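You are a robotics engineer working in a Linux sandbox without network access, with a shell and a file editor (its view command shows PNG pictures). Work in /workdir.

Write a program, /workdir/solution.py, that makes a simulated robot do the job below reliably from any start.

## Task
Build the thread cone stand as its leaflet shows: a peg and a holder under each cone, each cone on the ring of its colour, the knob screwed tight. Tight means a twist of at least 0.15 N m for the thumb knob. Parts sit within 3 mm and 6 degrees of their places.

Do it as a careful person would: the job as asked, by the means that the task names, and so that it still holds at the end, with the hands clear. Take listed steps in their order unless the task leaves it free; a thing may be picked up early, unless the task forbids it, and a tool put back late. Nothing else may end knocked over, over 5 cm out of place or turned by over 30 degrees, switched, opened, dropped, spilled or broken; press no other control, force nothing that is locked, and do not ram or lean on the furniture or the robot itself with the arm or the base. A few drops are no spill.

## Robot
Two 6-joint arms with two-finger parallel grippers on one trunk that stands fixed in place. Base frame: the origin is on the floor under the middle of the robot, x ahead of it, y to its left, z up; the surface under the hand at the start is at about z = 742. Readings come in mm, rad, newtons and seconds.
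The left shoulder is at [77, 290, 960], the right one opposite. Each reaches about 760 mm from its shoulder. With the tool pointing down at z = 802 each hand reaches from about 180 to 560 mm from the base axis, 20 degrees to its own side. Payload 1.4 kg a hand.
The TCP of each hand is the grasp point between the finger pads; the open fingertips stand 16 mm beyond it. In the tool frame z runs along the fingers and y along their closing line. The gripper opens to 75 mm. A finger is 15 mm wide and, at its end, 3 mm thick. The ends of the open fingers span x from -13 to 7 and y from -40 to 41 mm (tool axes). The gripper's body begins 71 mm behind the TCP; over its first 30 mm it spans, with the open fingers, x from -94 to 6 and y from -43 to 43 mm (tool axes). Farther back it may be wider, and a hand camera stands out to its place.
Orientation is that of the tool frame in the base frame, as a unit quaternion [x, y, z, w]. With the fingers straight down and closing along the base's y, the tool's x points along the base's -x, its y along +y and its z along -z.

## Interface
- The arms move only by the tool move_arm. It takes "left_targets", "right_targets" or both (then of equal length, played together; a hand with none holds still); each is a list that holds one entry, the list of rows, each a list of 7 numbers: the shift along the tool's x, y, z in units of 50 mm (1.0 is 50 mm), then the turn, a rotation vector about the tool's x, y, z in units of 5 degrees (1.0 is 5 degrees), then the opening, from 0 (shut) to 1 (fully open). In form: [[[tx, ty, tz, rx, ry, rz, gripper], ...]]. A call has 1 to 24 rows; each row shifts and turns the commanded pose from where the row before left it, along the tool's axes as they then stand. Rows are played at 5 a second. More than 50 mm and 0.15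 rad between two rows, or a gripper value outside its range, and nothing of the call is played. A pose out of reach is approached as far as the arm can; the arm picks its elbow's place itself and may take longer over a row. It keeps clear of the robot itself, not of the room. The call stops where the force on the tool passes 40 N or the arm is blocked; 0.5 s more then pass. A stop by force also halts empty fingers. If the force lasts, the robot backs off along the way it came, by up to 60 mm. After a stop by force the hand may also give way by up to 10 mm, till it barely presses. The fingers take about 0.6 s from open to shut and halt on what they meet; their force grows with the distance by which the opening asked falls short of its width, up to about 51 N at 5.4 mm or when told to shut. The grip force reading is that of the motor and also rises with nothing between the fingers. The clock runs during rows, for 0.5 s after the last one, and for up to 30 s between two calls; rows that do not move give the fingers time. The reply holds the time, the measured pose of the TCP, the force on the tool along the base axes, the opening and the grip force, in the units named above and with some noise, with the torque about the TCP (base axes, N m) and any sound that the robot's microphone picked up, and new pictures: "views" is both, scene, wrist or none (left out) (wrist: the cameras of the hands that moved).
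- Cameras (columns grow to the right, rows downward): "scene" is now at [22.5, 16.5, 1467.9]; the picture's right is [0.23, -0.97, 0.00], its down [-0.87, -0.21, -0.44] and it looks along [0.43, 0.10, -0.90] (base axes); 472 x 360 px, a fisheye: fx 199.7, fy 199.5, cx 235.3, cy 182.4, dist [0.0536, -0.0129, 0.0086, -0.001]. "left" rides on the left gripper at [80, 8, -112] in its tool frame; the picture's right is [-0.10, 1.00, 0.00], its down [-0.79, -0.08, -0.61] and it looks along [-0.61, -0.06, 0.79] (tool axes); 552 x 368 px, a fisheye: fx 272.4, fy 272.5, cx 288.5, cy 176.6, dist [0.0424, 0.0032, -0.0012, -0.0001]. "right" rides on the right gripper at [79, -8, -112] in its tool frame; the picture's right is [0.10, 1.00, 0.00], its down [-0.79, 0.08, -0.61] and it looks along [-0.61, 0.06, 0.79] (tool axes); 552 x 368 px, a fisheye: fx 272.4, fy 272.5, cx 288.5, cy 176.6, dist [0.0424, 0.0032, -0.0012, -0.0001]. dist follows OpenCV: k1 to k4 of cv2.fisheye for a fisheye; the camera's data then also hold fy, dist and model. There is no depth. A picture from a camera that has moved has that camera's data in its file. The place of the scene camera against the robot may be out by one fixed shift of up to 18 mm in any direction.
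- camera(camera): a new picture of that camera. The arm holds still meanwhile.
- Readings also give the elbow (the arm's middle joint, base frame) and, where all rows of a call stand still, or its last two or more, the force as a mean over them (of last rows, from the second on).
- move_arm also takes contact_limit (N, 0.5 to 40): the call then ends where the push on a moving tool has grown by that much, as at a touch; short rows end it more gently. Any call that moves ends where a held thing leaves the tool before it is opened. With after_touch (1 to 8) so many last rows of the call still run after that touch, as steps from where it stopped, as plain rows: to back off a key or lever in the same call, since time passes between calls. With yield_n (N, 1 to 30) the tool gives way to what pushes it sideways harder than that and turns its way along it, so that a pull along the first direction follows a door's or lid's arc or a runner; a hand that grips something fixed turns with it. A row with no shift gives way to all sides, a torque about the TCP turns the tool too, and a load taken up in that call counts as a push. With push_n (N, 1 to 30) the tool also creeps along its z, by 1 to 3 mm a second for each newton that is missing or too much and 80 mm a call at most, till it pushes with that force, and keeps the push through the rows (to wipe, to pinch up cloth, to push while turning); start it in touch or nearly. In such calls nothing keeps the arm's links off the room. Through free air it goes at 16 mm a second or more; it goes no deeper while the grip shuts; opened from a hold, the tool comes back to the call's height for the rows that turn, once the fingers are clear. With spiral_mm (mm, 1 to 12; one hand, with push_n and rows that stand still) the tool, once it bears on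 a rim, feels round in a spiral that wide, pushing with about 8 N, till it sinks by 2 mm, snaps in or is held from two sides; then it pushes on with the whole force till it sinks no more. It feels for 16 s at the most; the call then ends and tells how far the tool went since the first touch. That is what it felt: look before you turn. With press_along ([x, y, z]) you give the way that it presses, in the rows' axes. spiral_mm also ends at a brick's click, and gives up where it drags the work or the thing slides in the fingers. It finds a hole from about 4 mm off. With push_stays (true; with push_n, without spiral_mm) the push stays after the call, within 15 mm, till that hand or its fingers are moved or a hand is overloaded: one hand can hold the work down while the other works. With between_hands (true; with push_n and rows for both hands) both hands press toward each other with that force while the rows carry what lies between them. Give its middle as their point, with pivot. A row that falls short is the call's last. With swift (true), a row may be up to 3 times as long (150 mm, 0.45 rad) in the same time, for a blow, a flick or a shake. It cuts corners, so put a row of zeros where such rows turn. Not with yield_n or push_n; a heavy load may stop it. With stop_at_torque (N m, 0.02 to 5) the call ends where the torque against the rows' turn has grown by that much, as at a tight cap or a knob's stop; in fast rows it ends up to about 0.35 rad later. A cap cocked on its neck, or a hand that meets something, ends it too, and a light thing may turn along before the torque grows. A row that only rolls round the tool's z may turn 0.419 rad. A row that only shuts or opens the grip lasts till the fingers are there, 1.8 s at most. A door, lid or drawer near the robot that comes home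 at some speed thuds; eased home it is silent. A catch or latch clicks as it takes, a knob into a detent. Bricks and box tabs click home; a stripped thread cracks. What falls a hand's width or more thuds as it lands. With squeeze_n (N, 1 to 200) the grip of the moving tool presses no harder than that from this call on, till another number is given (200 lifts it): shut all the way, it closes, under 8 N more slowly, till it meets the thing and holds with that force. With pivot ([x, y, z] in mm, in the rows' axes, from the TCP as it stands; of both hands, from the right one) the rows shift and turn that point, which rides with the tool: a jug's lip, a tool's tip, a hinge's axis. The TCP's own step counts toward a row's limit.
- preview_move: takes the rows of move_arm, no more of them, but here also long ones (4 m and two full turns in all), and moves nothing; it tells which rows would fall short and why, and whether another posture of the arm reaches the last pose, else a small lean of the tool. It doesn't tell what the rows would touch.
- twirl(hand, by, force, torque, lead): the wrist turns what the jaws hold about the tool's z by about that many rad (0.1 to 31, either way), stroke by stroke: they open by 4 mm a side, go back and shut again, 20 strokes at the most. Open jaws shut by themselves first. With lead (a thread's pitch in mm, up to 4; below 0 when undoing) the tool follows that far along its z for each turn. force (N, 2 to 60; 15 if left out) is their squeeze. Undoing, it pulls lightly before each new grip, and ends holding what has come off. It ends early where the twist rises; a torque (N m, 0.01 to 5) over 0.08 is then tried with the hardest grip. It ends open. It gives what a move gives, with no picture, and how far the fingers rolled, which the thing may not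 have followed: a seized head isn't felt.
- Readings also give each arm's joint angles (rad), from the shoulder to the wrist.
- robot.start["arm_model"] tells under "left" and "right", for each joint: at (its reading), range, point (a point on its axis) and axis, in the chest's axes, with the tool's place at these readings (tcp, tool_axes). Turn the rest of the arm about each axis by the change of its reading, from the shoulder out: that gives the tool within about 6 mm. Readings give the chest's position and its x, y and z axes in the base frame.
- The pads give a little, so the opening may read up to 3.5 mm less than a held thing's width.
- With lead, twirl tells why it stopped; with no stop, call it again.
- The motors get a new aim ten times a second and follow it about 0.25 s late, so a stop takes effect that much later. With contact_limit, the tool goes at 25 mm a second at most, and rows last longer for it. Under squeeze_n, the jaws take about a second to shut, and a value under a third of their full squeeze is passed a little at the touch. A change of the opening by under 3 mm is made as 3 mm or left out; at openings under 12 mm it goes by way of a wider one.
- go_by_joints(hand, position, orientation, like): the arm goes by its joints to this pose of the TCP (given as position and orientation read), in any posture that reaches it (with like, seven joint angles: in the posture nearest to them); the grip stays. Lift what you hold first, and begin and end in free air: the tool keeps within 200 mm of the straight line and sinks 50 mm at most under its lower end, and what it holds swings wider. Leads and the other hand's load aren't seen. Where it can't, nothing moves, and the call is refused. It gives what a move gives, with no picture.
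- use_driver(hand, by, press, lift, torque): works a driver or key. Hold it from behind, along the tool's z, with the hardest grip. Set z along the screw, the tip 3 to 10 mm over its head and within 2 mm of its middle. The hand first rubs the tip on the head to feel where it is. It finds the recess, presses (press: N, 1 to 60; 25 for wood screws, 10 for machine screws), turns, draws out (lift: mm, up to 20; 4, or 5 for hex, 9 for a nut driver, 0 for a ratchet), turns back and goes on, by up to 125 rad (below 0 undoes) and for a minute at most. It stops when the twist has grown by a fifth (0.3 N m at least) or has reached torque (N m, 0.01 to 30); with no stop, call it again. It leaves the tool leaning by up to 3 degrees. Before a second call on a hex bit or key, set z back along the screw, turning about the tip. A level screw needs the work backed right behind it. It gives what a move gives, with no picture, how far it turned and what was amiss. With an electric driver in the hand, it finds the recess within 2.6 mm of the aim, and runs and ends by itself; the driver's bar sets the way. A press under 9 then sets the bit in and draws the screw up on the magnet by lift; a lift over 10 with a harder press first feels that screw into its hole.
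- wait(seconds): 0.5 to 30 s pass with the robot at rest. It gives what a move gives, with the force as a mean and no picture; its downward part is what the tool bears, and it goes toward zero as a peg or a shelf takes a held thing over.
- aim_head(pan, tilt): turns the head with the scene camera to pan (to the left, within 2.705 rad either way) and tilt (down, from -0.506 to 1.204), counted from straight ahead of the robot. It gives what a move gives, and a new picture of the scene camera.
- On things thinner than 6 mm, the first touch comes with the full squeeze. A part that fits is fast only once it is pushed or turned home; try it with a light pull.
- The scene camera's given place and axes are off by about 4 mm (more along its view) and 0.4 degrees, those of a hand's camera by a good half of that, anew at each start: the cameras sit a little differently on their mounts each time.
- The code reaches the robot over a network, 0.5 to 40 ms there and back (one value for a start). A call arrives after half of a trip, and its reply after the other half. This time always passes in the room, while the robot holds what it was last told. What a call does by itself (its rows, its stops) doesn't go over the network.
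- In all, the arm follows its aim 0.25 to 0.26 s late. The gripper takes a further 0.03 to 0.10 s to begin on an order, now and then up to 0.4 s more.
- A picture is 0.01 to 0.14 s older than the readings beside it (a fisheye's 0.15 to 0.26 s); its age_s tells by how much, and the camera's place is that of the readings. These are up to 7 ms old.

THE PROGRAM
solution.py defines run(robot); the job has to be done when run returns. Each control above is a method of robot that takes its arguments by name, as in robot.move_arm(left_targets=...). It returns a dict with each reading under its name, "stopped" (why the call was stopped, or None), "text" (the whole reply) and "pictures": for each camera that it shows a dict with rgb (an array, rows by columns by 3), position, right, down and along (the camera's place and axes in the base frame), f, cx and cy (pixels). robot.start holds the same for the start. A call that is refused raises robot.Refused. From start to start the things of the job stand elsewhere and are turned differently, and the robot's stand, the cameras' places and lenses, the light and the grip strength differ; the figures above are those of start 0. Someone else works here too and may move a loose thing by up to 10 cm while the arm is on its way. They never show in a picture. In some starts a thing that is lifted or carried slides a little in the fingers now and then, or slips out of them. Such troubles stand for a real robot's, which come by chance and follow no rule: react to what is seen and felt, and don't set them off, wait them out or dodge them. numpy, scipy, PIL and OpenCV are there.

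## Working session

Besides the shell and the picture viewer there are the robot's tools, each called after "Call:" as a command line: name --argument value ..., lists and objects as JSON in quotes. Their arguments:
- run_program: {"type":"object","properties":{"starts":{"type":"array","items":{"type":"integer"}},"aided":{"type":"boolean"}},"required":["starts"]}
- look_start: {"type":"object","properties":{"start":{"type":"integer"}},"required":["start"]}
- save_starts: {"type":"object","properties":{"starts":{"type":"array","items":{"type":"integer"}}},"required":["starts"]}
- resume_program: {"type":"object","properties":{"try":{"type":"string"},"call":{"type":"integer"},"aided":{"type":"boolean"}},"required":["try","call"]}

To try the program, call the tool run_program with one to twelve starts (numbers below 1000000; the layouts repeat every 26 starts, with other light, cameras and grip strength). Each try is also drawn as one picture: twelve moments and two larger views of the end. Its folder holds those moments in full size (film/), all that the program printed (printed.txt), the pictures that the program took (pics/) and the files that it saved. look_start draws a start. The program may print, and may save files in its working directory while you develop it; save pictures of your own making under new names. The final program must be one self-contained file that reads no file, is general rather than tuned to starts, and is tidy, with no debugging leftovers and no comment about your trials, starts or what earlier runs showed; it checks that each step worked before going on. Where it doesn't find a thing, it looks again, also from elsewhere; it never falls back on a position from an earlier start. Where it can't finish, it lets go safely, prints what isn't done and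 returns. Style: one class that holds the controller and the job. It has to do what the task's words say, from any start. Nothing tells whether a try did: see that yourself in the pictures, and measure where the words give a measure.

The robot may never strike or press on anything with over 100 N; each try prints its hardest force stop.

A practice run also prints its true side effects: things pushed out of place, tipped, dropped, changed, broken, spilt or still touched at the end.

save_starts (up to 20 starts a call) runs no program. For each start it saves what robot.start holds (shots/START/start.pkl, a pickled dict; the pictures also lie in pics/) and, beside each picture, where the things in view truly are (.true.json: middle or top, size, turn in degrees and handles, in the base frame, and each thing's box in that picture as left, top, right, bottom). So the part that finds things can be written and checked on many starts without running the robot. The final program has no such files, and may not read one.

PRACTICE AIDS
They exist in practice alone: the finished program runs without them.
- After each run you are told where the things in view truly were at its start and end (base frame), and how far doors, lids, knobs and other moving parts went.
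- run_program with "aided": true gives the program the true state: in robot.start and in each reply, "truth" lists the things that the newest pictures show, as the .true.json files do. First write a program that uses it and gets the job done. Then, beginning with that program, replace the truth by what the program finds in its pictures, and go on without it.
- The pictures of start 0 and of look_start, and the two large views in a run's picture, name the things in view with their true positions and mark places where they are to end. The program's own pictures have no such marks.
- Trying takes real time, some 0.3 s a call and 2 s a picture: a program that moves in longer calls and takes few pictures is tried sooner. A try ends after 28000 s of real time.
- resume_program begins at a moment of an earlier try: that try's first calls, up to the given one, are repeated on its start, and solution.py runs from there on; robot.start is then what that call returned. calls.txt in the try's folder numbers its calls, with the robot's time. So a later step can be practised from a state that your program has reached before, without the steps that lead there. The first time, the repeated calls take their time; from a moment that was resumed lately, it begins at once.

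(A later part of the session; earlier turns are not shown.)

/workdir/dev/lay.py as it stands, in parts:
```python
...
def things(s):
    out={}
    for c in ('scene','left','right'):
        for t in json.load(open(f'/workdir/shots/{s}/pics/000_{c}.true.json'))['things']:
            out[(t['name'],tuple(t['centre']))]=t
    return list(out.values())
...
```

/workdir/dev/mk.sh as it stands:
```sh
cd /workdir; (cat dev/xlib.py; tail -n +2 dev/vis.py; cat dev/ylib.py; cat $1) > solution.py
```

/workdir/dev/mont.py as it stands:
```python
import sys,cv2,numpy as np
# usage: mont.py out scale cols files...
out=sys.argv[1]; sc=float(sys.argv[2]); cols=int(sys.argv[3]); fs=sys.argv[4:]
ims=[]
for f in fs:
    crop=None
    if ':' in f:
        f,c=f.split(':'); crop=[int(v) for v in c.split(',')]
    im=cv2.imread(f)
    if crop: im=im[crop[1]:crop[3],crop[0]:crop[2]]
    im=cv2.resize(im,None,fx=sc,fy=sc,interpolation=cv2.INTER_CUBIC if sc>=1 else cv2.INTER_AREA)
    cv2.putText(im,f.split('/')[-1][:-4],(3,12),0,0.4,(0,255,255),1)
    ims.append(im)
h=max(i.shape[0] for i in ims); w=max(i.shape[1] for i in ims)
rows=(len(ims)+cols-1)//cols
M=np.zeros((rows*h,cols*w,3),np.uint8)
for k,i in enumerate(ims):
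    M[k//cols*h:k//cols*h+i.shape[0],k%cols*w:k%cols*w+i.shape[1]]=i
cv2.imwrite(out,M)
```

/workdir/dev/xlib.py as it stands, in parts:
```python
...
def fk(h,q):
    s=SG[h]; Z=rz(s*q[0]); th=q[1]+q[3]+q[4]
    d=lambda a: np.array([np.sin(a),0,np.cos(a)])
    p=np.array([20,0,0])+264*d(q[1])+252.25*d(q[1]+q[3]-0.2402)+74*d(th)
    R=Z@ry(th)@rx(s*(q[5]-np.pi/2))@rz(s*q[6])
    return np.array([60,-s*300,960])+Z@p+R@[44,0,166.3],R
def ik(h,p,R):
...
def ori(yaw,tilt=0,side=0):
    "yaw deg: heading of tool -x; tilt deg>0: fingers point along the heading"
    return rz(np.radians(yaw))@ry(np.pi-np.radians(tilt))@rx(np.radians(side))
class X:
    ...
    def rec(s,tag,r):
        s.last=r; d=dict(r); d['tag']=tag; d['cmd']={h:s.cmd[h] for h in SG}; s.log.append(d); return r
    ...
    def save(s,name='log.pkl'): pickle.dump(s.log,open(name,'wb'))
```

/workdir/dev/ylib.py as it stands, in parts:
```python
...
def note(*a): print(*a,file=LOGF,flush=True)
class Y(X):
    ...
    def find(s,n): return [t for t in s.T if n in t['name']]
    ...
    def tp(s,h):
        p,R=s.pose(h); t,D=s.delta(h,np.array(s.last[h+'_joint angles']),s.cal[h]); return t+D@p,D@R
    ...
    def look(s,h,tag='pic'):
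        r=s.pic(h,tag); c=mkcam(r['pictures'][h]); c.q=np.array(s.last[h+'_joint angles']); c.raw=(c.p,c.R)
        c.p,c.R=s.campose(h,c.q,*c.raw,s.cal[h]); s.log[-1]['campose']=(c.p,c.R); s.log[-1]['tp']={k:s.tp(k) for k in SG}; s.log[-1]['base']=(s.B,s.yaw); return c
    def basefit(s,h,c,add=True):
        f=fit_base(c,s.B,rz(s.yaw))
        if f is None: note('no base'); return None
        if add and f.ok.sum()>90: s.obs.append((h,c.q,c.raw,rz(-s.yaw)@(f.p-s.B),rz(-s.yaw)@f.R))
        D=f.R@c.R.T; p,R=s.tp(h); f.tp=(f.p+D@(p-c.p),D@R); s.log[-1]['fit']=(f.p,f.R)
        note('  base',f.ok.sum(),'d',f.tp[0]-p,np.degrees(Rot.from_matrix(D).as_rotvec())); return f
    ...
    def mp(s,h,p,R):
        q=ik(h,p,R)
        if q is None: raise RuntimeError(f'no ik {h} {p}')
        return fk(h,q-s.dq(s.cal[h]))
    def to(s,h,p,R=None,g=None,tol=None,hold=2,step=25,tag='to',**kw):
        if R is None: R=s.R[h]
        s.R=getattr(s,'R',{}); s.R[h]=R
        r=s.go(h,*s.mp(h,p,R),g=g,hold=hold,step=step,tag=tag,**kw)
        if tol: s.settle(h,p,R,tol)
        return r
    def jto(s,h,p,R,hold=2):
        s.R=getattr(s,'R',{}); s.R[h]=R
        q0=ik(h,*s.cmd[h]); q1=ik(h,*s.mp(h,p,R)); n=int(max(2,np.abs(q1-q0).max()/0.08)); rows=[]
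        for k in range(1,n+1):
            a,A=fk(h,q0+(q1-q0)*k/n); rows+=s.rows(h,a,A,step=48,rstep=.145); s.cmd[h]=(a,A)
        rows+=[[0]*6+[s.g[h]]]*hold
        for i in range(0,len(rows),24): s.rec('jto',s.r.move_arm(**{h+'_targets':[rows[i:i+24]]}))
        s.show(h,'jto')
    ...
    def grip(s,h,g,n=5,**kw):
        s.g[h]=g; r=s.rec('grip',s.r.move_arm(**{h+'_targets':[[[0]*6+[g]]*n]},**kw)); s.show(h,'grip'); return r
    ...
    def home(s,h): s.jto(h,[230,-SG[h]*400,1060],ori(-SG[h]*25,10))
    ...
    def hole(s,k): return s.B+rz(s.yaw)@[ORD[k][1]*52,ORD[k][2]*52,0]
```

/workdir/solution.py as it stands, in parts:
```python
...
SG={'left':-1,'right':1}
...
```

Call:
run_program --starts '[11]' --aided true

```text
start 11: the program ran to its end; ended at 109 s after 71 calls; force stops 0; side effects: none; picture: runs/008_start11/film.png
truly, at the start (base frame, mm): cone stand base middle [361.0, 4.0, 753.0], turned -100.0 degrees; spool peg middle [479.0, 349.0, 793.0], turned -93.0 degrees; cone holder middle [199.0, -25.0, 754.0], turned -135.0 degrees; red thread cone middle [414.0, -310.0, 797.0], turned -95.0 degrees; spool peg middle [477.0, 299.0, 793.0], turned -93.0 degrees; cone holder middle [378.0, 456.0, 754.0], turned 133.0 degrees; yellow thread cone middle [419.0, -182.0, 797.0], turned -81.0 degrees; spool peg middle [475.0, 249.0, 793.0], turned -93.0 degrees; cone holder middle [508.0, -90.0, 754.0], turned -33.0 degrees; green thread cone middle [326.0, -207.0, 797.0], turned -96.0 degrees; spool peg middle [473.0, 199.0, 793.0], turned -93.0 degrees; cone holder middle [253.0, 391.0, 754.0], turned -140.0 degrees; blue thread cone middle [516.0, -307.0, 797.0], turned -15.0 degrees; square mast middle [470.0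, 149.0, 852.0], turned -93.0 degrees; thread guide cross middle [205.0, -199.0, 749.0], turned -7.0 degrees; thumb knob middle [388.0, 278.0, 749.0], turned 45.0 degrees
truly, at the end (base frame, mm): cone stand base middle [361.0, 4.0, 753.0], turned -100.0 degrees; spool peg middle [479.0, 349.0, 793.0], turned -93.0 degrees; cone holder middle [199.0, -25.0, 754.0], turned -135.0 degrees; red thread cone middle [414.0, -310.0, 797.0], turned -95.0 degrees; spool peg middle [477.0, 299.0, 793.0], turned -93.0 degrees; cone holder middle [378.0, 456.0, 754.0], turned 133.0 degrees; yellow thread cone middle [419.0, -182.0, 797.0], turned -81.0 degrees; cone holder middle [508.0, -90.0, 754.0], turned -33.0 degrees; green thread cone middle [326.0, -207.0, 797.0], turned -96.0 degrees; spool peg middle [473.0, 199.0, 793.0], turned -93.0 degrees; cone holder middle [253.0, 391.0, 754.0], turned -140.0 degrees; blue thread cone middle [516.0, -307.0, 797.0], turned -15.0 degrees; square mast middle [470.0, 149.0, 852.0], turned -93.0 degrees; thread guide cross middle [205.0, -199.0, 749.0], turned -7.0 degrees; thumb knob middle [388.0, 278.0, 749.0], turned 45.0 degrees; peg holder middle [475.0, 247.0, 753.0], turned -93.0 degrees
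```

```bash
cd /workdir; cat > dev/t.py <<'E'
exec(open('/workdir/dev/xlib.py').read())
J=[0,1,3,4,5,6];h='left'
D=pickle.load(open('/workdir/runs/008_start11/D.pkl','rb'))
def jac(h,q):
    p,R=fk(h,q); o=[]
    for j in J:
        d=q.copy(); d[j]+=1e-5; a,A=fk(h,d); o.append(np.r_[(a-p)/1e-5/1000,Rot.from_matrix(A@R.T).as_rotvec()/1e-5])
    return np.array(o).T
q0=D[0][1]; A=[];B=[]
for k,d in enumerate(D):
    q=(d[2]+ik(h,*d[3]))/2
    if d[0]=='stair':
        if k%2==0: print('stair %.1f'%np.degrees(d[1]-q0)[0],(np.degrees(q-q0)*[1,1,0,-1,1,1,1])[J])
    elif d[0]!='press': print(d[0],(np.degrees(q-d[1])*d[-1])[J],d[3][0]-fk(h,d[1])[0])
    else:
        tau=jac(h,q).T@np.r_[d[5],d[6]]; e=(q-d[1])[J]; A.append(e);B.append(tau); print('press',d[3][0],d[3][0]-fk(h,d[1])[0],d[5],np.degrees(e))
A=np.array(A);B=np.array(B); print((A*B).sum(0)/(A*A).sum(0))
E
python3 dev/t.py
```

```text
stair 0.0 [ 0.05 -0.17  0.41  0.63 -0.02  0.06]
stair 0.4 [0.24 0.15 0.45 0.43 0.14 0.05]
stair 0.8 [0.72 0.6  0.61 0.69 0.6  0.71]
stair 1.2 [0.83 0.89 0.93 1.01 0.73 0.7 ]
stair 0.8 [0.64 0.84 0.95 0.99 0.74 0.71]
stair 0.4 [0.38 0.77 0.46 0.48 0.52 0.57]
stair 0.0 [ 0.08  0.51  0.27  0.38  0.17 -0.11]
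stair -0.4 [-0.23 -0.41 -0.93 -0.76 -0.05 -0.1 ]
stair -0.8 [-0.45 -0.37 -0.9  -0.75 -0.03 -0.44]
stair -1.2 [-0.99 -0.91 -1.4  -1.36 -0.61 -1.26]
stair -0.8 [-0.69 -0.88 -1.36 -1.04 -0.41 -1.01]
stair -0.4 [-0.48 -0.87 -1.3  -0.97 -0.58 -0.78]
stair 0.0 [-0.04 -0.28 -0.49 -0.41  0.05 -0.12]
ease [ 0.1  -0.19  0.05  0.14 -0.18 -0.23] [ 0.54 -0.32  0.95]
ease [-0.1  -0.46  0.03  0.03 -0.17  0.  ] [-0.66  0.2  -2.68]
ease [-0.07 -0.32  0.18 -0.14 -0.06  0.05] [-0.16 -0.4  -1.37]
ease [ 0.01 -0.07  0.36 -0.29 -0.35  0.09] [-1.25 -0.23 -1.08]
ease [-0.04 -0.28 -0.29  0.01 -0.19 -0.41] [-1.29  0.47  0.34]
ease [-0.1  -0.54 -0.14 -0.31  0.13 -0.31] [-0.22  1.21 -3.14]
dither2 [-0.13 -0.23  0.5  -0.08  0.11  0.04] [-1.8   1.01 -0.82]
dither2 [-0.02 -0.41 -0.57 -0.28 -0.07  0.07] [-0.79  1.32 -0.27]
dither2 [ 0.09 -0.19  0.05 -0.08  0.01  0.03] [-0.6   0.07  0.79]
dither2 [-0.07  0.04 -0.08  0.    0.15 -0.01] [-0.06  0.1   0.13]
dither2 [-0.09  0.09  0.27  0.07 -0.14 -0.12] [-0.95  0.38 -0.67]
dither2 [ 0.19 -0.17  0.31  0.12  0.04 -0.15] [-1.75 -0.18 -0.31]
dither4 [ 0.01 -0.08  0.02  0.08  0.17 -0.08] [-0.32  0.   -0.41]
dither4 [ 0.02  0.    0.08  0.15 -0.05 -0.02] [-0.54  0.88 -0.59]
dither4 [ 0.08  0.08  0.26 -0.09  0.03 -0.13] [-1.15  0.4  -1.54]
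dither4 [ 0.04 -0.07  0.36  0.34  0.01  0.09] [-0.31  0.51 -1.81]
dither4 [-0.21  0.07 -0.21 -0.16  0.1   0.01] [-1.19 -0.44 -1.24]
dither4 [-0.01 -0.03  0.03 -0.1  -0.02  0.11] [-0.34  0.64 -0.43]
press [315.5   3.6 782.9] [-0.5 -0.4  1.9] [-0.13, 0.3, 0.92] [ 0.1  -0.42  0.31 -0.09  0.01 -0.1 ]
press [315.5   3.1 782.4] [-0.5 -0.9  8.4] [-0.43, 1.12, 4.45] [ 0.14 -1.2   0.    0.8  -0.02 -0.13]
press [315.8   3.1 782. ] [-0.2 -0.9 16. ] [-0.16, 0.47, 6.85] [ 0.12 -2.04 -0.39  2.06 -0.02 -0.1 ]
press [316.    3.3 781.5] [-0.  -0.7 23.5] [-1.4, 1.76, 10.74] [ 0.07 -2.96 -0.68  3.24  0.04 -0.12]
press [318.1   4.4 781.6] [-9.9  0.4 23.6] [-4.27, 2.15, 9.78] [ 0.64 -2.95 -0.25  4.36 -0.79  0.29]
press [317.1   5.1 781.7] [  1.1 -10.9  23.7] [1.59, -3.37, 10.27] [ 0.62 -2.64 -1.61  2.49 -0.8   0.22]
press [313.8   2.1 782. ] [ 9.8 -1.9 24. ] [1.78, 0.71, 10.9] [-0.42 -2.87 -1.22  2.35  1.07 -0.62]
press [315.1   1.5 782. ] [-0.9  9.5 24. ] [-2.51, 4.01, 9.77] [-0.26 -2.97 -0.26  4.62  1.11 -0.44]
press [316.4   3.6 781.9] [ 0.4 -0.4 15.9] [0.94, -1.83, 7.61] [ 0.25 -1.62 -1.09  2.77  0.6   0.03]
press [315.9   3.5 783. ] [-0.1 -0.5  2. ] [-0.25, -0.01, 0.53] [ 0.28 -0.   -0.48  0.62  0.57  0.01]
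press [315.9   2.7 783.9] [-0.1 -1.3  2.9] [-0.69, 1.63, 4.45] [ 0.13 -0.41 -0.05  0.18 -0.08  0.03]
press [316.1   2.9 783.6] [ 0.1 -1.1  9.6] [-1.11, 0.74, 6.7] [ 0.06 -1.26 -0.42  1.39 -0.08  0.01]
press [315.7   2.6 783.2] [-0.3 -1.4 17.2] [-0.12, -0.14, 9.76] [ 0.17 -2.28 -0.74  2.63 -0.03 -0.05]
press [315.7   2.5 782.8] [-0.3 -1.5 24.8] [-2.02, 1.98, 14.09] [ 0.18 -3.24 -1.08  3.94 -0.03 -0.26]
press [317.9   3.8 782.7] [-10.1  -0.2  24.7] [-5.21, 3.06, 13.38] [ 0.67 -3.52 -0.41  4.71 -1.   -0.75]
press [316.9   4.3 782.5] [  0.9 -11.7  24.5] [-0.59, -1.1, 12.95] [ 0.59 -3.09 -1.43  2.45 -0.96 -0.5 ]
press [313.7   1.6 783.1] [ 9.7 -2.4 25.1] [-1.39, 4.07, 12.09] [-0.38 -3.41 -0.87  2.11  1.12 -0.5 ]
press [314.7   0.7 783.1] [-1.3  8.7 25.1] [-2.88, 4.88, 12.83] [-0.17 -3.58 -0.31  4.91  1.15 -0.62]
press [316.5   3.  783.3] [ 0.5 -1.  17.3] [0.28, -1.1, 9.5] [ 0.4  -2.06 -1.07  2.99  0.84 -0.14]
press [316.5   3.1 783.9] [ 0.5 -0.9  2.9] [1.47, -1.49, 2.13] [ 0.29 -0.29 -0.34  0.43  0.6  -0.15]
[ 50.49  74.83 108.63  11.76  12.38  14.08]
```

```bash
cd /workdir; cat >> dev/ylib.py <<'E'
    def play(s,h,qs,tag='play',**kw):
        rows=[]
        for q in qs:
            a,A=fk(h,q); rows+=s.rows(h,a,A,step=48,rstep=.145); s.cmd[h]=(a,A)
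        for i in range(0,len(rows),24):
            r=s.rec(tag,s.r.move_arm(**{h+'_targets':[rows[i:i+24]]},**kw))
            if r['stopped']: note('STOPPED',r['stopped']); break
        return r
    def aim(s,h,p,R,F=(0,0,0),tip=(0,0,0),M=(0,0,0)):
        "joint aim that holds the tool point tip at p while it presses with F"
        q=ik(h,*s.mp(h,p-R@tip,R)); a,A=fk(h,q); out=q.copy()
        for j,k in zip(J,(80,80,80,10,10,10)):
            d=q.copy(); d[j]+=1e-5; b,B=fk(h,d)
            out[j]+=((b+B@tip-a-A@tip)/1e-2@F+Rot.from_matrix(B@A.T).as_rotvec()/1e-5@M)/k
        return out
    def tip(s,h,tip): a,A=s.tp(h); return a+A@tip
    def dump(s,name='state.pkl'): pickle.dump({k:v for k,v in s.__dict__.items() if k not in('r','log','last')},open(name,'wb'))
    def load(s,name): s.__dict__.update(pickle.load(open(name,'rb')))
E
cat > dev/x6.py <<'E'
def run(robot):
    x=Y(robot)
    try:
        x.cal,x.B,x.yaw=pickle.load(open('/workdir/runs/007_start11/cal.pkl','rb'))
        x.home('left'); x.home('right')
        h='left'
        t=sorted(x.find('peg'),key=lambda t:-t['centre'][1])[0]; P=np.array([*t['centre'][:2],t['foot_top_z'][1]-22.])
        R=ori(0,0)
        x.jto(h,P+[-60,0,140],ori(0,20)); x.to(h,P+[0,0,50],R,g=0.45)
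        x.to(h,P,R,tol=0.8)
        x.grip(h,0); a,A=x.tp(h); tip=A.T@(P+[0,0,-73]-a); note('tip',tip)
        x.to(h,P+[0,0,50],R,step=10)
        x.jto(h,[380,200,1000],ori(-10,20)); x.jto(h,[330,30,1000],ori(-45,20))
        H=x.hole(2); R=ori(-45,0)
        x.to(h,H+[0,0,73+30],R); x.to(h,H+[0,0,73+6],R); f=x.basefit(h,x.look(h)); H=H-(f.tp[0]-x.tp(h)[0]); x.H=H; x.tp0=tip; x.dump()
        Z=np.array([0,0,1.]); rng=np.random.default_rng(0)
        for N,rad in ((1.5,5),(3,8)):
          for k,off in enumerate((0,0,1.5,1.5,1.5,1.5,3,3,3,3)):
            o=off*np.array([np.cos(k*np.pi/2+.5),np.sin(k*np.pi/2+.5),0]); G=H+o
            x.play(h,[x.aim(h,G+Z*z,R,tip=tip) for z in (6,4,3)]+[x.aim(h,G+Z*z,R,-Z*n,tip) for z,n in ((2,0),(1,0),(0,0),(0,N/2),(0,N),(0,N))]); a=x.tip(h,tip)-H; b=a
            if a[2]>-2:
                x.play(h,[x.aim(h,G+rad*(i+4)/27*np.array([np.cos(i*np.pi/3),np.sin(i*np.pi/3),0]),R,-Z*N,tip) for i in range(24)]); b=x.tip(h,tip)-H
            note(N,rad,'off',o,'touch',a,'after',b)
            if k in (2,6): x.look(h)
            x.play(h,[x.aim(h,H+Z*z,R,tip=tip) for z in (0,5,9)])
    finally:
        x.save()
E
sh dev/mk.sh dev/x6.py
```

```text
(no output)
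```

Call:
run_program --starts '[11]' --aided true

```text
start 11: the program ran to its end; ended at 203 s after 80 calls; force stops 0; side effects: cs peg0 is still touched; picture: runs/009_start11/film.png
truly, at the start (base frame, mm): cone stand base middle [361.0, 4.0, 753.0], turned -100.0 degrees; spool peg middle [479.0, 349.0, 793.0], turned -93.0 degrees; cone holder middle [199.0, -25.0, 754.0], turned -135.0 degrees; red thread cone middle [414.0, -310.0, 797.0], turned -95.0 degrees; spool peg middle [477.0, 299.0, 793.0], turned -93.0 degrees; cone holder middle [378.0, 456.0, 754.0], turned 133.0 degrees; yellow thread cone middle [419.0, -182.0, 797.0], turned -81.0 degrees; spool peg middle [475.0, 249.0, 793.0], turned -93.0 degrees; cone holder middle [508.0, -90.0, 754.0], turned -33.0 degrees; green thread cone middle [326.0, -207.0, 797.0], turned -96.0 degrees; spool peg middle [473.0, 199.0, 793.0], turned -93.0 degrees; cone holder middle [253.0, 391.0, 754.0], turned -140.0 degrees; blue thread cone middle [516.0, -307.0, 797.0], turned -15.0 degrees; square mast middle [470.0, 149.0, 852.0], turned -93.0 degrees; thread guide cross middle [205.0, -199.0, 749.0], turned -7.0 degrees; thumb knob middle [388.0, 278.0, 749.0], turned 45.0 degrees
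truly, at the end (base frame, mm): cone stand base middle [361.0, 4.0, 753.0], turned -100.0 degrees; spool peg middle [316.0, 73.0, 818.0], turned -141.0 degrees; cone holder middle [199.0, -25.0, 754.0], turned -135.0 degrees; red thread cone middle [414.0, -310.0, 797.0], turned -95.0 degrees; spool peg middle [477.0, 299.0, 793.0], turned -93.0 degrees; yellow thread cone middle [419.0, -182.0, 797.0], turned -81.0 degrees; spool peg middle [475.0, 249.0, 793.0], turned -93.0 degrees; cone holder middle [508.0, -90.0, 754.0], turned -33.0 degrees; green thread cone middle [326.0, -207.0, 797.0], turned -96.0 degrees; spool peg middle [473.0, 199.0, 793.0], turned -93.0 degrees; blue thread cone middle [516.0, -307.0, 797.0], turned -15.0 degrees; square mast middle [470.0, 149.0, 852.0], turned -93.0 degrees; thread guide cross middle [205.0, -199.0, 749.0], turned -7.0 degrees; thumb knob middle [388.0, 278.0, 749.0], turned 45.0 degrees; peg holder middle [475.0, 246.0, 753.0], turned -93.0 degrees; cone stand leaflet middle [708.0, -5.0, 872.0], turned -91.0 degrees
```

```bash
cd /workdir; R=runs/009_start11; tail -n 32 $R/notes.txt | cut -c1-200; ls $R/pics/*.png | xargs -n1 basename | tr '\n' ' '; python3 dev/mont.py v/a.png 2.5 5 $(for f in $(ls $R/pics/*left.png | tail -5); do echo $f:220,50,360,250; done)
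```

```text
   fix left t 13.0 n 9 true [480.01 348.67 817.02] F [0.8, 1.4, 0.4] T [-0.04, -0.03, -0.02] gap 33.3 0.2 None
   settle [-1.01  0.33  1.98] [-0.07 -0.02 -0.25]
   fix left t 13.9 n 10 true [479.29 349.17 817.13] F [0.9, 0.8, 0.1] T [0.02, 0.01, 0.0] gap 33.3 0.0 None
   settle [-0.29 -0.17  1.87] [-0.07 -0.25 -0.02]
grip left t 15.6 n 11 true [478.69 349.27 817.64] F [-1.4, -0.2, 0.7] T [-0.02, 0.01, -0.03] gap 8.5 54.0 None
tip [-0.75 -0.36 71.64]
to left t 17.6 n 12 true [477.85 349.49 865.04] F [0.8, 0.7, -0.1] T [0.04, -0.02, 0.0] gap 8.5 54.2 None
jto left t 20.3 n 13 true [380.1  201.54 997.36] F [1.0, 0.1, 0.5] T [0.01, 0.03, -0.03] gap 8.5 54.2 None
jto left t 22.3 n 14 true [ 328.45   32.06 1000.76] F [-1.6, 0.5, -0.9] T [-0.03, -0.03, 0.0] gap 8.5 54.1 None
to left t 24.4 n 15 true [316.76  63.93 871.26] F [-0.7, 0.8, -0.6] T [0.0, 0.0, 0.01] gap 8.5 54.1 None
to left t 25.5 n 16 true [318.15  63.94 845.98] F [0.1, -0.7, 0.6] T [0.02, 0.02, 0.01] gap 8.5 53.8 None
  base 142 d [ 0.31 -0.65  0.21] [-0.14 -0.09  0.01]
1.5 5 off [0. 0. 0.] touch [-0.51 -0.75 -0.18] after [-0.29 -0.67 -0.06]
1.5 5 off [-0.  0.  0.] touch [ 0.14 -0.1   0.02] after [-0.31 -0.27  0.14]
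1.5 5 off [-1.32 -0.72  0.  ] touch [-0.38 -0.19  0.13] after [-1.24 -0.64 -0.16]
1.5 5 off [ 0.72 -1.32  0.  ] touch [ 0.98 -0.37  0.13] after [ 0.66 -1.08 -0.17]
1.5 5 off [1.32 0.72 0.  ] touch [1.76 1.15 0.13] after [ 1.24  0.23 -0.17]
1.5 5 off [-0.72  1.32  0.  ] touch [-0.89  3.17  0.15] after [-1.44  2.16 -0.14]
1.5 5 off [-2.63 -1.44  0.  ] touch [-2.09  0.91 -0.06] after [-2.93 -0.12  0.05]
1.5 5 off [ 1.44 -2.63  0.  ] touch [ 1.59 -1.48  0.02] after [ 0.76 -2.59 -2.27]
1.5 5 off [2.63 1.44 0.  ] touch [2.15 0.96 0.03] after [ 1.55  0.27 -0.27]
1.5 5 off [-1.44  2.63  0.  ] touch [-3.49  4.29  0.06] after [-3.74  3.75 -0.13]
3 8 off [0. 0. 0.] touch [-0.11  1.76 -0.46] after [-0.36  1.26 -0.44]
3 8 off [-0.  0.  0.] touch [-0.16  1.51 -0.16] after [ 0.09  1.56 -0.44]
3 8 off [-1.32 -0.72  0.  ] touch [-1.17  2.46 -0.05] after [-0.76  2.26 -0.23]
3 8 off [ 0.72 -1.32  0.  ] touch [ 0.65  1.38 -0.17] after [ 0.31  0.48 -0.44]
3 8 off [1.32 0.72 0.  ] touch [ 0.77  2.67 -0.16] after [ 1.2   2.33 -0.35]
3 8 off [-0.72  1.32  0.  ] touch [-2.1   4.62  0.05] after [-2.58  3.77 -0.52]
3 8 off [-2.63 -1.44  0.  ] touch [-1.72  2.1  -0.17] after [-1.55  2.33 -0.64]
3 8 off [ 1.44 -2.63  0.  ] touch [ 0.93  0.72 -0.27] after [ 0.8   0.04 -0.36]
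3 8 off [2.63 1.44 0.  ] touch [ 2.37  4.91 -0.16] after [ 2.39  5.1  -0.53]
3 8 off [-1.44  2.63  0.  ] touch [-0.89  7.29 -0.35] after [-0.5   7.62  0.1 ]
000_left.png 000_right.png 000_scene.png 020_left.png 032_left.png 049_left.png 074_left.png 091_left.png 
```

View /workdir/v/a.png

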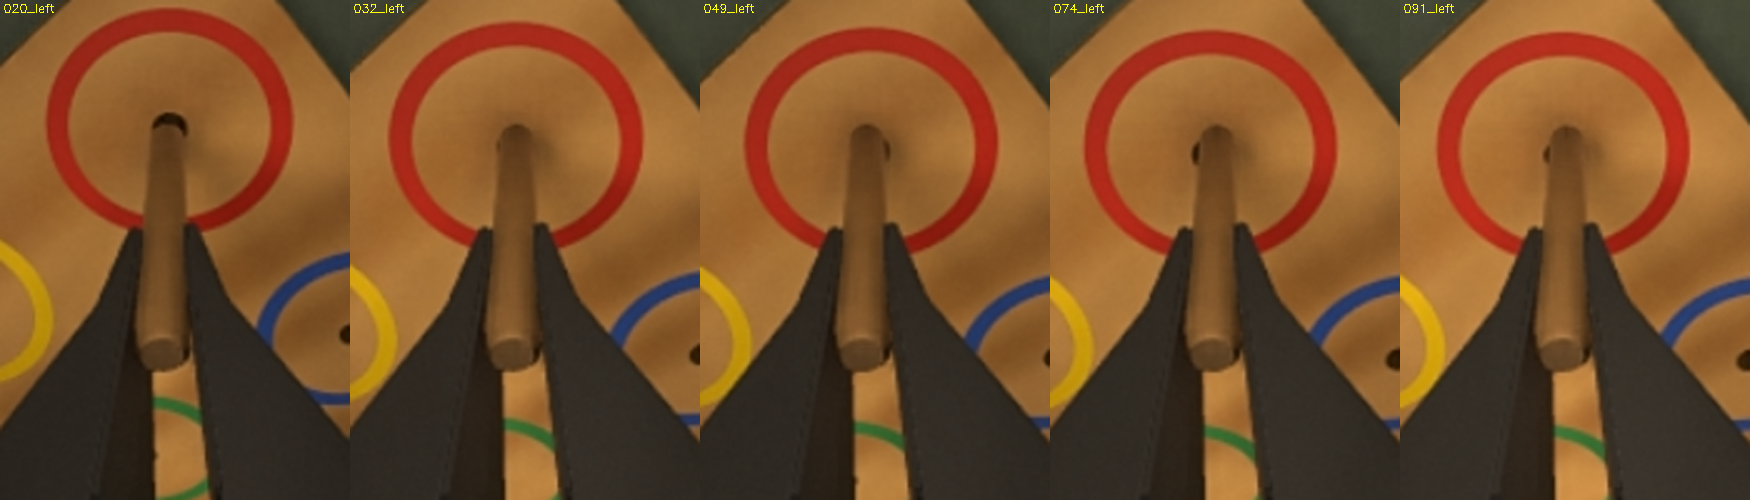

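```bash
cd /workdir; cat > dev/t.py <<'E'
exec(open('/workdir/dev/xlib.py').read())
L=pickle.load(open('/workdir/runs/009_start11/log.pkl','rb'));h='left'
for e in L[14:]:
    if e['tag']=='pic': continue
    p,R=e['cmd'][h]; print(e['clock'],np.array(e[h+'_position'])-p,np.degrees(np.array(e[h+'_joint angles'])-ik(h,p,R))[[0,1,3,4,5,6]],e[h+'_ft_force'],[l for l in e['text'].split('\n') if 'reach' in l or 'short' in l])
E
python3 dev/t.py | awk 'NR<16 || NR%3==0' | cut -c1-220
```

```text
24.4 [-1.8  -0.11  2.12] [ 0.16 -0.64  0.4  -0.01 -0.01  0.09] [-0.7, 0.8, -0.6] []
25.5 [-0.4  -0.11  0.84] [ 0.11 -0.25  0.2  -0.09 -0.01 -0.03] [0.1, -0.7, 0.6] []
28.1 [-0.23 -0.9   2.81] [ 0.09 -0.59  0.17  0.06 -0.07 -0.04] [-1.7, 0.2, 1.7] []
33.4 [-2.    2.82  2.96] [-0.01 -0.7   0.41  0.61  0.1  -0.03] [-2.5, 0.9, 1.7] []
34.6 [-1.51  1.24 -4.08] [ 0.09  0.84 -0.1   0.21  0.1  -0.04] [0.3, -0.7, -1.4] []
36.9 [ 0.57 -0.6   3.01] [-0.03 -0.31 -0.35  0.46  0.11 -0.04] [1.5, -0.8, 2.3] []
42.3 [-2.    2.92  3.16] [-0.01 -0.58  0.3   0.66  0.22 -0.03] [-2.8, 2.8, 1.1] []
43.4 [-2.01  1.94 -4.98] [ 0.09  0.61  0.3  -0.02  0.1  -0.04] [1.2, -0.1, -1.3] []
45.8 [ 1.19 -0.09  3.11] [-0.01 -0.32 -0.33  0.47  0.1  -0.13] [1.9, -1.8, 3.2] []
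51.1 [-1.68  3.14  2.85] [-0.05 -0.6   0.25  0.72  0.33 -0.06] [-3.7, 4.3, 1.0] []
52.3 [-1.81  1.84 -4.28] [ 0.09  0.61  0.19 -0.02  0.33  0.07] [-2.8, 3.1, 0.5] []
54.7 [0.46 0.21 3.13] [ 0.13 -0.42 -0.17  0.4   0.33  0.  ] [0.7, -0.7, 1.9] []
60.0 [-2.01  3.54  2.87] [-0.08 -0.87  0.65  0.42  0.33 -0.04] [-2.9, 2.6, 1.9] []
61.2 [-1.31  2.44 -4.48] [-0.03  0.55  0.3  -0.08  0.33 -0.04] [0.1, -0.1, -1.3] []
63.5 [ 0.55 -0.12  3.12] [ 0.12 -0.4  -0.07  0.35  0.34  0.05] [0.8, -0.8, 1.1] []
72.4 [0.18 1.08 3.1 ] [-0.01 -0.42 -0.12  0.47  0.22  0.03] [1.4, -1.6, 3.3] []
81.3 [0.82 1.43 2.9 ] [-0.04 -0.4  -0.08  0.41  0.39 -0.17] [1.7, -0.5, 2.8] []
90.1 [0.35 0.43 3.04] [ 0.06 -0.48 -0.05  0.34  0.33 -0.07] [0.4, -0.3, 2.3] []
99.0 [-0.18 -0.93  3.03] [ 0.21 -0.39 -0.14  0.34  0.22  0.09] [0.6, -1.1, 2.9] []
107.8 [-1.21  0.67  2.99] [ 0.11 -0.25 -0.34  0.93  0.22  0.1 ] [2.5, -2.4, 4.0] []
116.7 [0.41 0.7  5.49] [ 0.09 -0.95  0.02  0.4   0.4   0.08] [2.1, -1.0, 3.9] []
125.5 [0.31 0.3  5.79] [ 0.2  -0.95  0.02  0.4   0.4  -0.15] [0.4, 1.3, 3.7] []
134.4 [0.73 1.91 5.88] [-0.01 -0.97  0.1   0.58  0.51 -0.25] [1.0, -1.7, 2.9] []
143.3 [0.2  1.41 5.83] [ 0.13 -1.18  0.43  0.23  0.62  0.01] [0.1, 1.0, 4.5] []
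152.2 [-0.01  0.89  5.81] [ 0.12 -1.16  0.29  0.29  0.34  0.05] [0.3, 0.9, 4.1] []
161.0 [-0.98  1.99  5.96] [ 0.16 -1.35  0.6   0.29  0.63 -0.08] [4.4, -3.1, 3.9] []
169.9 [1.35 2.33 5.77] [-0.21 -1.16  0.34  0.35  0.5  -0.22] [2.1, -1.9, 5.8] []
178.8 [-0.11  2.32  5.76] [-0.05 -1.47  0.77  0.05  0.39 -0.06] [-1.0, 0.1, 3.2] []
187.6 [0.17 2.48 5.82] [-0.07 -1.38  0.74 -0.01  0.4  -0.03] [0.9, -0.1, 3.4] []
196.5 [1.03 3.48 5.53] [-0.29 -1.3   0.6   0.18  0.51 -0.18] [0.8, -1.9, 4.4] []
```

```bash
cd /workdir; cat > dev/x7.py <<'E'
def run(robot):
    x=Y(robot)
    def near(n,xy): return min(x.find(n),key=lambda t:np.hypot(t['centre'][0]-xy[0],t['centre'][1]-xy[1]))
    def show(h,depth,tag):
        s=SG[h]; o='left' if h=='right' else 'right'
        R=ori(s*55,65); C=np.array([400,0,1000.]); x.jto(h,C-R[:,2]*depth,R); x.look(h,tag+' held')
        V=ori(-s*70,75); x.jto(o,C-V@[25,0,110],V); x.jto(o,C-V@[28,0,55],V); x.look(o,tag+' under')
        R=ori(s*10,30); x.jto(h,C-R[:,2]*depth,R); x.look(o,tag+' side')
        x.jto(o,C-V@[25,0,110],V); x.home(o)
    def item(h,t,z,yaw,g,depth,tag,sq=200,lift=120):
        P=np.array([*t['centre'][:2],t['foot_top_z'][0]+z]); R=ori(yaw,0); R2=ori(yaw,10)
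        x.jto(h,P+[-20,0,lift+30],R2); x.look(h,tag+' above')
        x.to(h,P+[0,0,45],R,g=g); x.look(h,tag+' pre'); x.to(h,P,R,tol=1.2); x.look(h,tag+' around'); x.grip(h,0,squeeze_n=sq); x.look(h,tag+' shut'); c=x.cmd[h]
        x.to(h,P+[0,0,35],R,step=12); x.jto(h,P+[-20,0,lift+30],R2); x.look(h,tag+' lifted')
        show(h,depth,tag)
        x.jto(h,P+[-20,0,lift+30],R2); x.to(h,P+[0,0,35],R); x.to(h,P-[0,0,2],R,step=8); x.grip(h,g); x.to(h,P+[0,0,50],R); x.jto(h,P+[-20,0,lift+30],R2)
    try:
        x.cal,x.B,x.yaw=pickle.load(open('/workdir/runs/007_start11/cal.pkl','rb'))
        x.home('left'); x.home('right')
        item('left',near('cone holder',(378,456)),22,20,0.9,22,'holder')
        item('left',near('knob',(388,278)),19,10,0.7,19,'knob')
        x.home('left')
        item('right',near('red thread',(414,-310)),85,10,0.9,85,'cone',20,100)
        item('right',near('cross',(205,-199)),19,83,0.6,19,'cross')
    finally:
        x.save()
E
sh dev/mk.sh dev/x7.py; cat > dev/dry.py <<'E'
# kinematic dry run of solution.py
import pickle,sys,json,numpy as np,os
os.chdir('/tmp')
G={}; exec(open('/workdir/solution.py').read(),G)
sys.path.insert(0,'/workdir/dev'); from lay import things
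from scipy.spatial.transform import Rotation as Rot
class Fake:
    def __init__(s,n):
        s.start=pickle.load(open(f'/workdir/shots/{n}/start.pkl','rb')); s.start['truth']=things(n); s.s=dict(s.start); s.t=0
        s.P={h:(np.array(s.s[h+'_position']),Rot.from_quat(s.s[h+'_orientation']).as_matrix()) for h in('left','right')}
    def move_arm(s,**k):
        for h in s.P:
            for r in k.get(h+'_targets',[[]])[0]:
                p,R=s.P[h]; r=np.array(r); s.P[h]=(p+R@r[:3]*50,R@Rot.from_rotvec(np.radians(r[3:6]*5)).as_matrix()); s.t+=.2
                q=G['ik'](h,*s.P[h])
                if q is None: print('row out of reach',h,s.P[h][0])
                else: s.s[h+'_joint angles']=q
                s.s[h+'_position']=s.P[h][0]; s.s[h+'_orientation']=Rot.from_matrix(s.P[h][1]).as_quat(); s.s[h+'_mean force']=[0,0,0]
        s.t+=.5; s.s['clock']=s.t; return dict(s.s)
    def camera(s,camera): return {'pictures':{camera:s.start['pictures'][camera]}}
    def __getattr__(s,n): return lambda **k: dict(s.s)
f=Fake(int(sys.argv[1])); G['run'](f); print('dry ok',f.t)
E
python3 dev/dry.py 11
```

```text
dry ok 169.69999999999914
```

Call:
run_program --starts '[11]' --aided true

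```text
start 11: the program ran to its end; ended at 199 s after 126 calls; force stops 2, the hardest at 45 N; side effects: none; picture: runs/010_start11/film.png
truly, at the start (base frame, mm): cone stand base middle [361.0, 4.0, 753.0], turned -100.0 degrees; spool peg middle [479.0, 349.0, 793.0], turned -93.0 degrees; cone holder middle [199.0, -25.0, 754.0], turned -135.0 degrees; red thread cone middle [414.0, -310.0, 797.0], turned -95.0 degrees; spool peg middle [477.0, 299.0, 793.0], turned -93.0 degrees; cone holder middle [378.0, 456.0, 754.0], turned 133.0 degrees; yellow thread cone middle [419.0, -182.0, 797.0], turned -81.0 degrees; spool peg middle [475.0, 249.0, 793.0], turned -93.0 degrees; cone holder middle [508.0, -90.0, 754.0], turned -33.0 degrees; green thread cone middle [326.0, -207.0, 797.0], turned -96.0 degrees; spool peg middle [473.0, 199.0, 793.0], turned -93.0 degrees; cone holder middle [253.0, 391.0, 754.0], turned -140.0 degrees; blue thread cone middle [516.0, -307.0, 797.0], turned -15.0 degrees; square mast middle [470.0, 149.0, 852.0], turned -93.0 degrees; thread guide cross middle [205.0, -199.0, 749.0], turned -7.0 degrees; thumb knob middle [388.0, 278.0, 749.0], turned 45.0 degrees
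truly, at the end (base frame, mm): cone stand base middle [361.0, 4.0, 753.0], turned -100.0 degrees; cone holder middle [199.0, -25.0, 754.0], turned -135.0 degrees; red thread cone middle [414.0, -307.0, 797.0], turned -95.0 degrees; cone holder middle [379.0, 453.0, 754.0], turned 131.0 degrees; yellow thread cone middle [419.0, -182.0, 797.0], turned -81.0 degrees; cone holder middle [508.0, -90.0, 754.0], turned -33.0 degrees; green thread cone middle [326.0, -207.0, 797.0], turned -96.0 degrees; cone holder middle [253.0, 391.0, 754.0], turned -140.0 degrees; blue thread cone middle [516.0, -307.0, 797.0], turned -15.0 degrees; square mast middle [480.0, 151.0, 852.0], turned -93.0 degrees; thread guide cross middle [205.0, -199.0, 749.0], turned -7.0 degrees
stopped stopped in row 2 (left hand): the force on the tool passed its limit at 44 N (the readings are from after the stop); the commanded pose is now the measured one
stopped stopped in row 3 (left hand): the force on the tool passed its limit at 45 N (the readings are from after the stop); the commanded pose is now the measured one
!! no ik right [ 267.63 -199.52  291.58]
!! no ik right [ 283.86 -200.01  174.66]
!! no ik right [ 300.09 -200.5    57.73]
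```

```bash
cd /workdir; R=runs/010_start11; cut -c1-170 $R/notes.txt | grep -v settle | grep -v fix| sed -n '8,22p;60,90p'; cat > dev/tags.py <<'E'
exec(open('/workdir/dev/xlib.py').read())
import sys,cv2
L=pickle.load(open(f'/workdir/runs/{sys.argv[1]}/log.pkl','rb')); sc=float(sys.argv[2]); cols=int(sys.argv[3]); keys=sys.argv[4:]
ims=[]
for n,e in enumerate(L):
    if e.get('pictures') and any(k in e['tag'] for k in keys):
        for h,c in e['pictures'].items():
            im=c['rgb'][...,::-1]; im=(255*(im/max(120,np.percentile(im,99.5))).clip(0,1)**0.8).astype(np.uint8); im=cv2.resize(im,None,fx=sc,fy=sc,interpolation=cv2.INTER_CUBIC)
            cv2.putText(im,f"{n} {e['tag']} {h}",(3,12),0,0.45,(0,255,255),1); ims.append(im)
h=max(i.shape[0] for i in ims); w=max(i.shape[1] for i in ims); rows=(len(ims)+cols-1)//cols; M=np.zeros((rows*h,cols*w,3),np.uint8)
for k,i in enumerate(ims): M[k//cols*h:k//cols*h+i.shape[0],k%cols*w:k%cols*w+i.shape[1]]=i
cv2.imwrite('/workdir/v/a.png',M)
E
python3 dev/tags.py 010_start11 0.85 4 under side shut
```

```text
jto left t 16.5 n 14 true [358.26 454.65 909.28] F [2.0, 0.9, -0.4] T [0.01, 0.01, 0.05] gap 41.1 54.4 None
jto left t 20.1 n 16 true [ 389.25   15.58 1006.76] F [1.5, -0.7, 0.4] T [-0.03, 0.03, 0.02] gap 41.1 53.7 None
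jto right t 24.7 n 18 true [ 365.33  -93.82 1052.48] F [0.2, 0.4, -0.5] T [0.0, 0.01, -0.03] gap 75.1 0.0 None
jto right t 26.0 n 19 true [ 383.37  -44.9  1039.75] F [-1.9, -0.4, -0.8] T [-0.01, 0.01, 0.02] gap 75.1 0.0 None
jto left t 29.8 n 21 true [ 389.46    3.92 1018.39] F [-0.7, 2.0, -1.9] T [0.01, -0.01, -0.04] gap 41.1 54.0 None
jto right t 31.2 n 23 true [ 367.43  -92.1  1052.6 ] F [1.2, 0.5, 0.0] T [-0.02, -0.01, -0.04] gap 75.1 0.1 None
jto right t 35.8 n 24 true [ 228.61 -399.57 1060.37] F [-0.9, 0.7, -1.3] T [0.0, -0.02, 0.01] gap 75.1 0.1 None
jto left t 39.7 n 25 true [357.47 456.83 910.39] F [2.0, 1.1, -0.2] T [-0.01, 0.01, -0.01] gap 41.1 54.1 None
to left t 41.6 n 26 true [376.7  457.43 798.63] F [-2.6, 0.5, 0.6] T [0.03, -0.02, 0.0] gap 41.1 53.6 None
to left t 43.6 n 27 true [378.74 456.45 761.96] F [0.1, -0.1, 0.7] T [-0.03, 0.0, 0.02] gap 41.1 53.9 None
grip left t 45.3 n 28 true [378.23 456.26 761.07] F [-0.9, -0.2, 0.5] T [0.02, -0.01, 0.01] gap 67.3 0.1 None
to left t 46.9 n 29 true [376.57 454.89 809.84] F [-0.1, -0.4, -2.7] T [0.04, -0.01, -0.03] gap 67.3 0.0 None
jto left t 48.6 n 30 true [359.38 456.07 911.37] F [1.5, 0.1, 0.0] T [0.02, -0.01, -0.01] gap 67.3 0.0 None
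jto left t 50.8 n 31 true [367.61 275.06 907.34] F [1.8, 0.4, 1.3] T [0.0, -0.01, -0.01] gap 67.3 0.0 None
to left t 52.8 n 33 true [386.65 277.46 804.49] F [-0.7, 0.0, 0.5] T [-0.03, 0.07, 0.02] gap 52.2 0.1 None
to right t 155.0 n 98 true [ 188.77 -198.51  875.93] F [0.0, -0.2, 0.7] T [0.02, -0.01, 0.0] gap 44.0 0.2 None
grip right t 161.4 n 106 true [ 188.87 -198.61  875.93] F [-0.4, 0.2, -0.6] T [0.02, -0.01, 0.0] gap 0.0 41.4 None
to right t 166.1 n 110 true [ 163.07 -309.91  968.75] F [-0.6, 0.3, -1.8] T [0.01, -0.01, 0.0] gap 0.0 41.9 None
jto right t 166.9 n 111 true [ 164.1  -310.2   969.97] F [-0.9, 0.1, -1.7] T [-0.05, 0.0, 0.01] gap 0.0 41.0 None
jto right t 170.5 n 113 true [ 365.67 -129.67 1086.78] F [-1.4, -0.1, -0.7] T [-0.01, 0.01, 0.01] gap 0.0 41.8 None
jto left t 175.1 n 115 true [ 294.67  155.17 1221.51] F [1.1, 0.6, 0.3] T [0.01, 0.01, 0.02] gap 52.2 0.0 None
jto left t 176.4 n 116 true [ 310.25  103.16 1231.89] F [-1.3, 1.5, -1.9] T [0.04, 0.01, 0.0] gap 52.2 0.0 None
jto right t 180.2 n 118 true [ 366.05 -117.12 1098.28] F [-1.0, -0.4, -1.8] T [0.01, -0.03, 0.03] gap 0.0 41.1 None
jto left t 181.6 n 120 true [ 294.4   153.26 1222.65] F [-0.2, -1.5, 1.3] T [-0.03, 0.01, 0.01] gap 52.2 0.1 None
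jto left t 186.1 n 121 true [ 211.98  442.33 1077.2 ] F [0.3, -1.7, -0.7] T [0.01, 0.01, 0.01] gap 52.2 0.0 None
jto right t 190.1 n 122 true [ 164.48 -310.8   970.27] F [0.8, 0.9, 0.2] T [-0.02, 0.01, 0.01] gap 0.0 41.7 None
to right t 192.0 n 123 true [ 187.39 -297.19  857.61] F [0.6, -0.4, 0.8] T [0.01, 0.01, 0.04] gap 0.0 41.3 None
to right t 193.9 n 124 true [ 186.55 -293.82  819.63] F [-0.2, 0.1, 1.7] T [0.03, 0.02, -0.02] gap 0.0 42.0 None
grip right t 195.9 n 125 true [ 201.84 -293.68  821.97] F [1.8, -1.0, -0.6] T [-0.05, 0.02, 0.01] gap 45.1 0.1 None
to right t 197.4 n 126 true [ 186.46 -300.09  870.05] F [0.6, 1.0, -0.8] T [-0.05, 0.01, 0.0] gap 45.1 0.1 None
jto right t 199.4 n 127 true [ 163.42 -307.89  968.65] F [0.2, 0.8, -0.9] T [-0.02, 0.0, 0.0] gap 45.1 0.0 None
```

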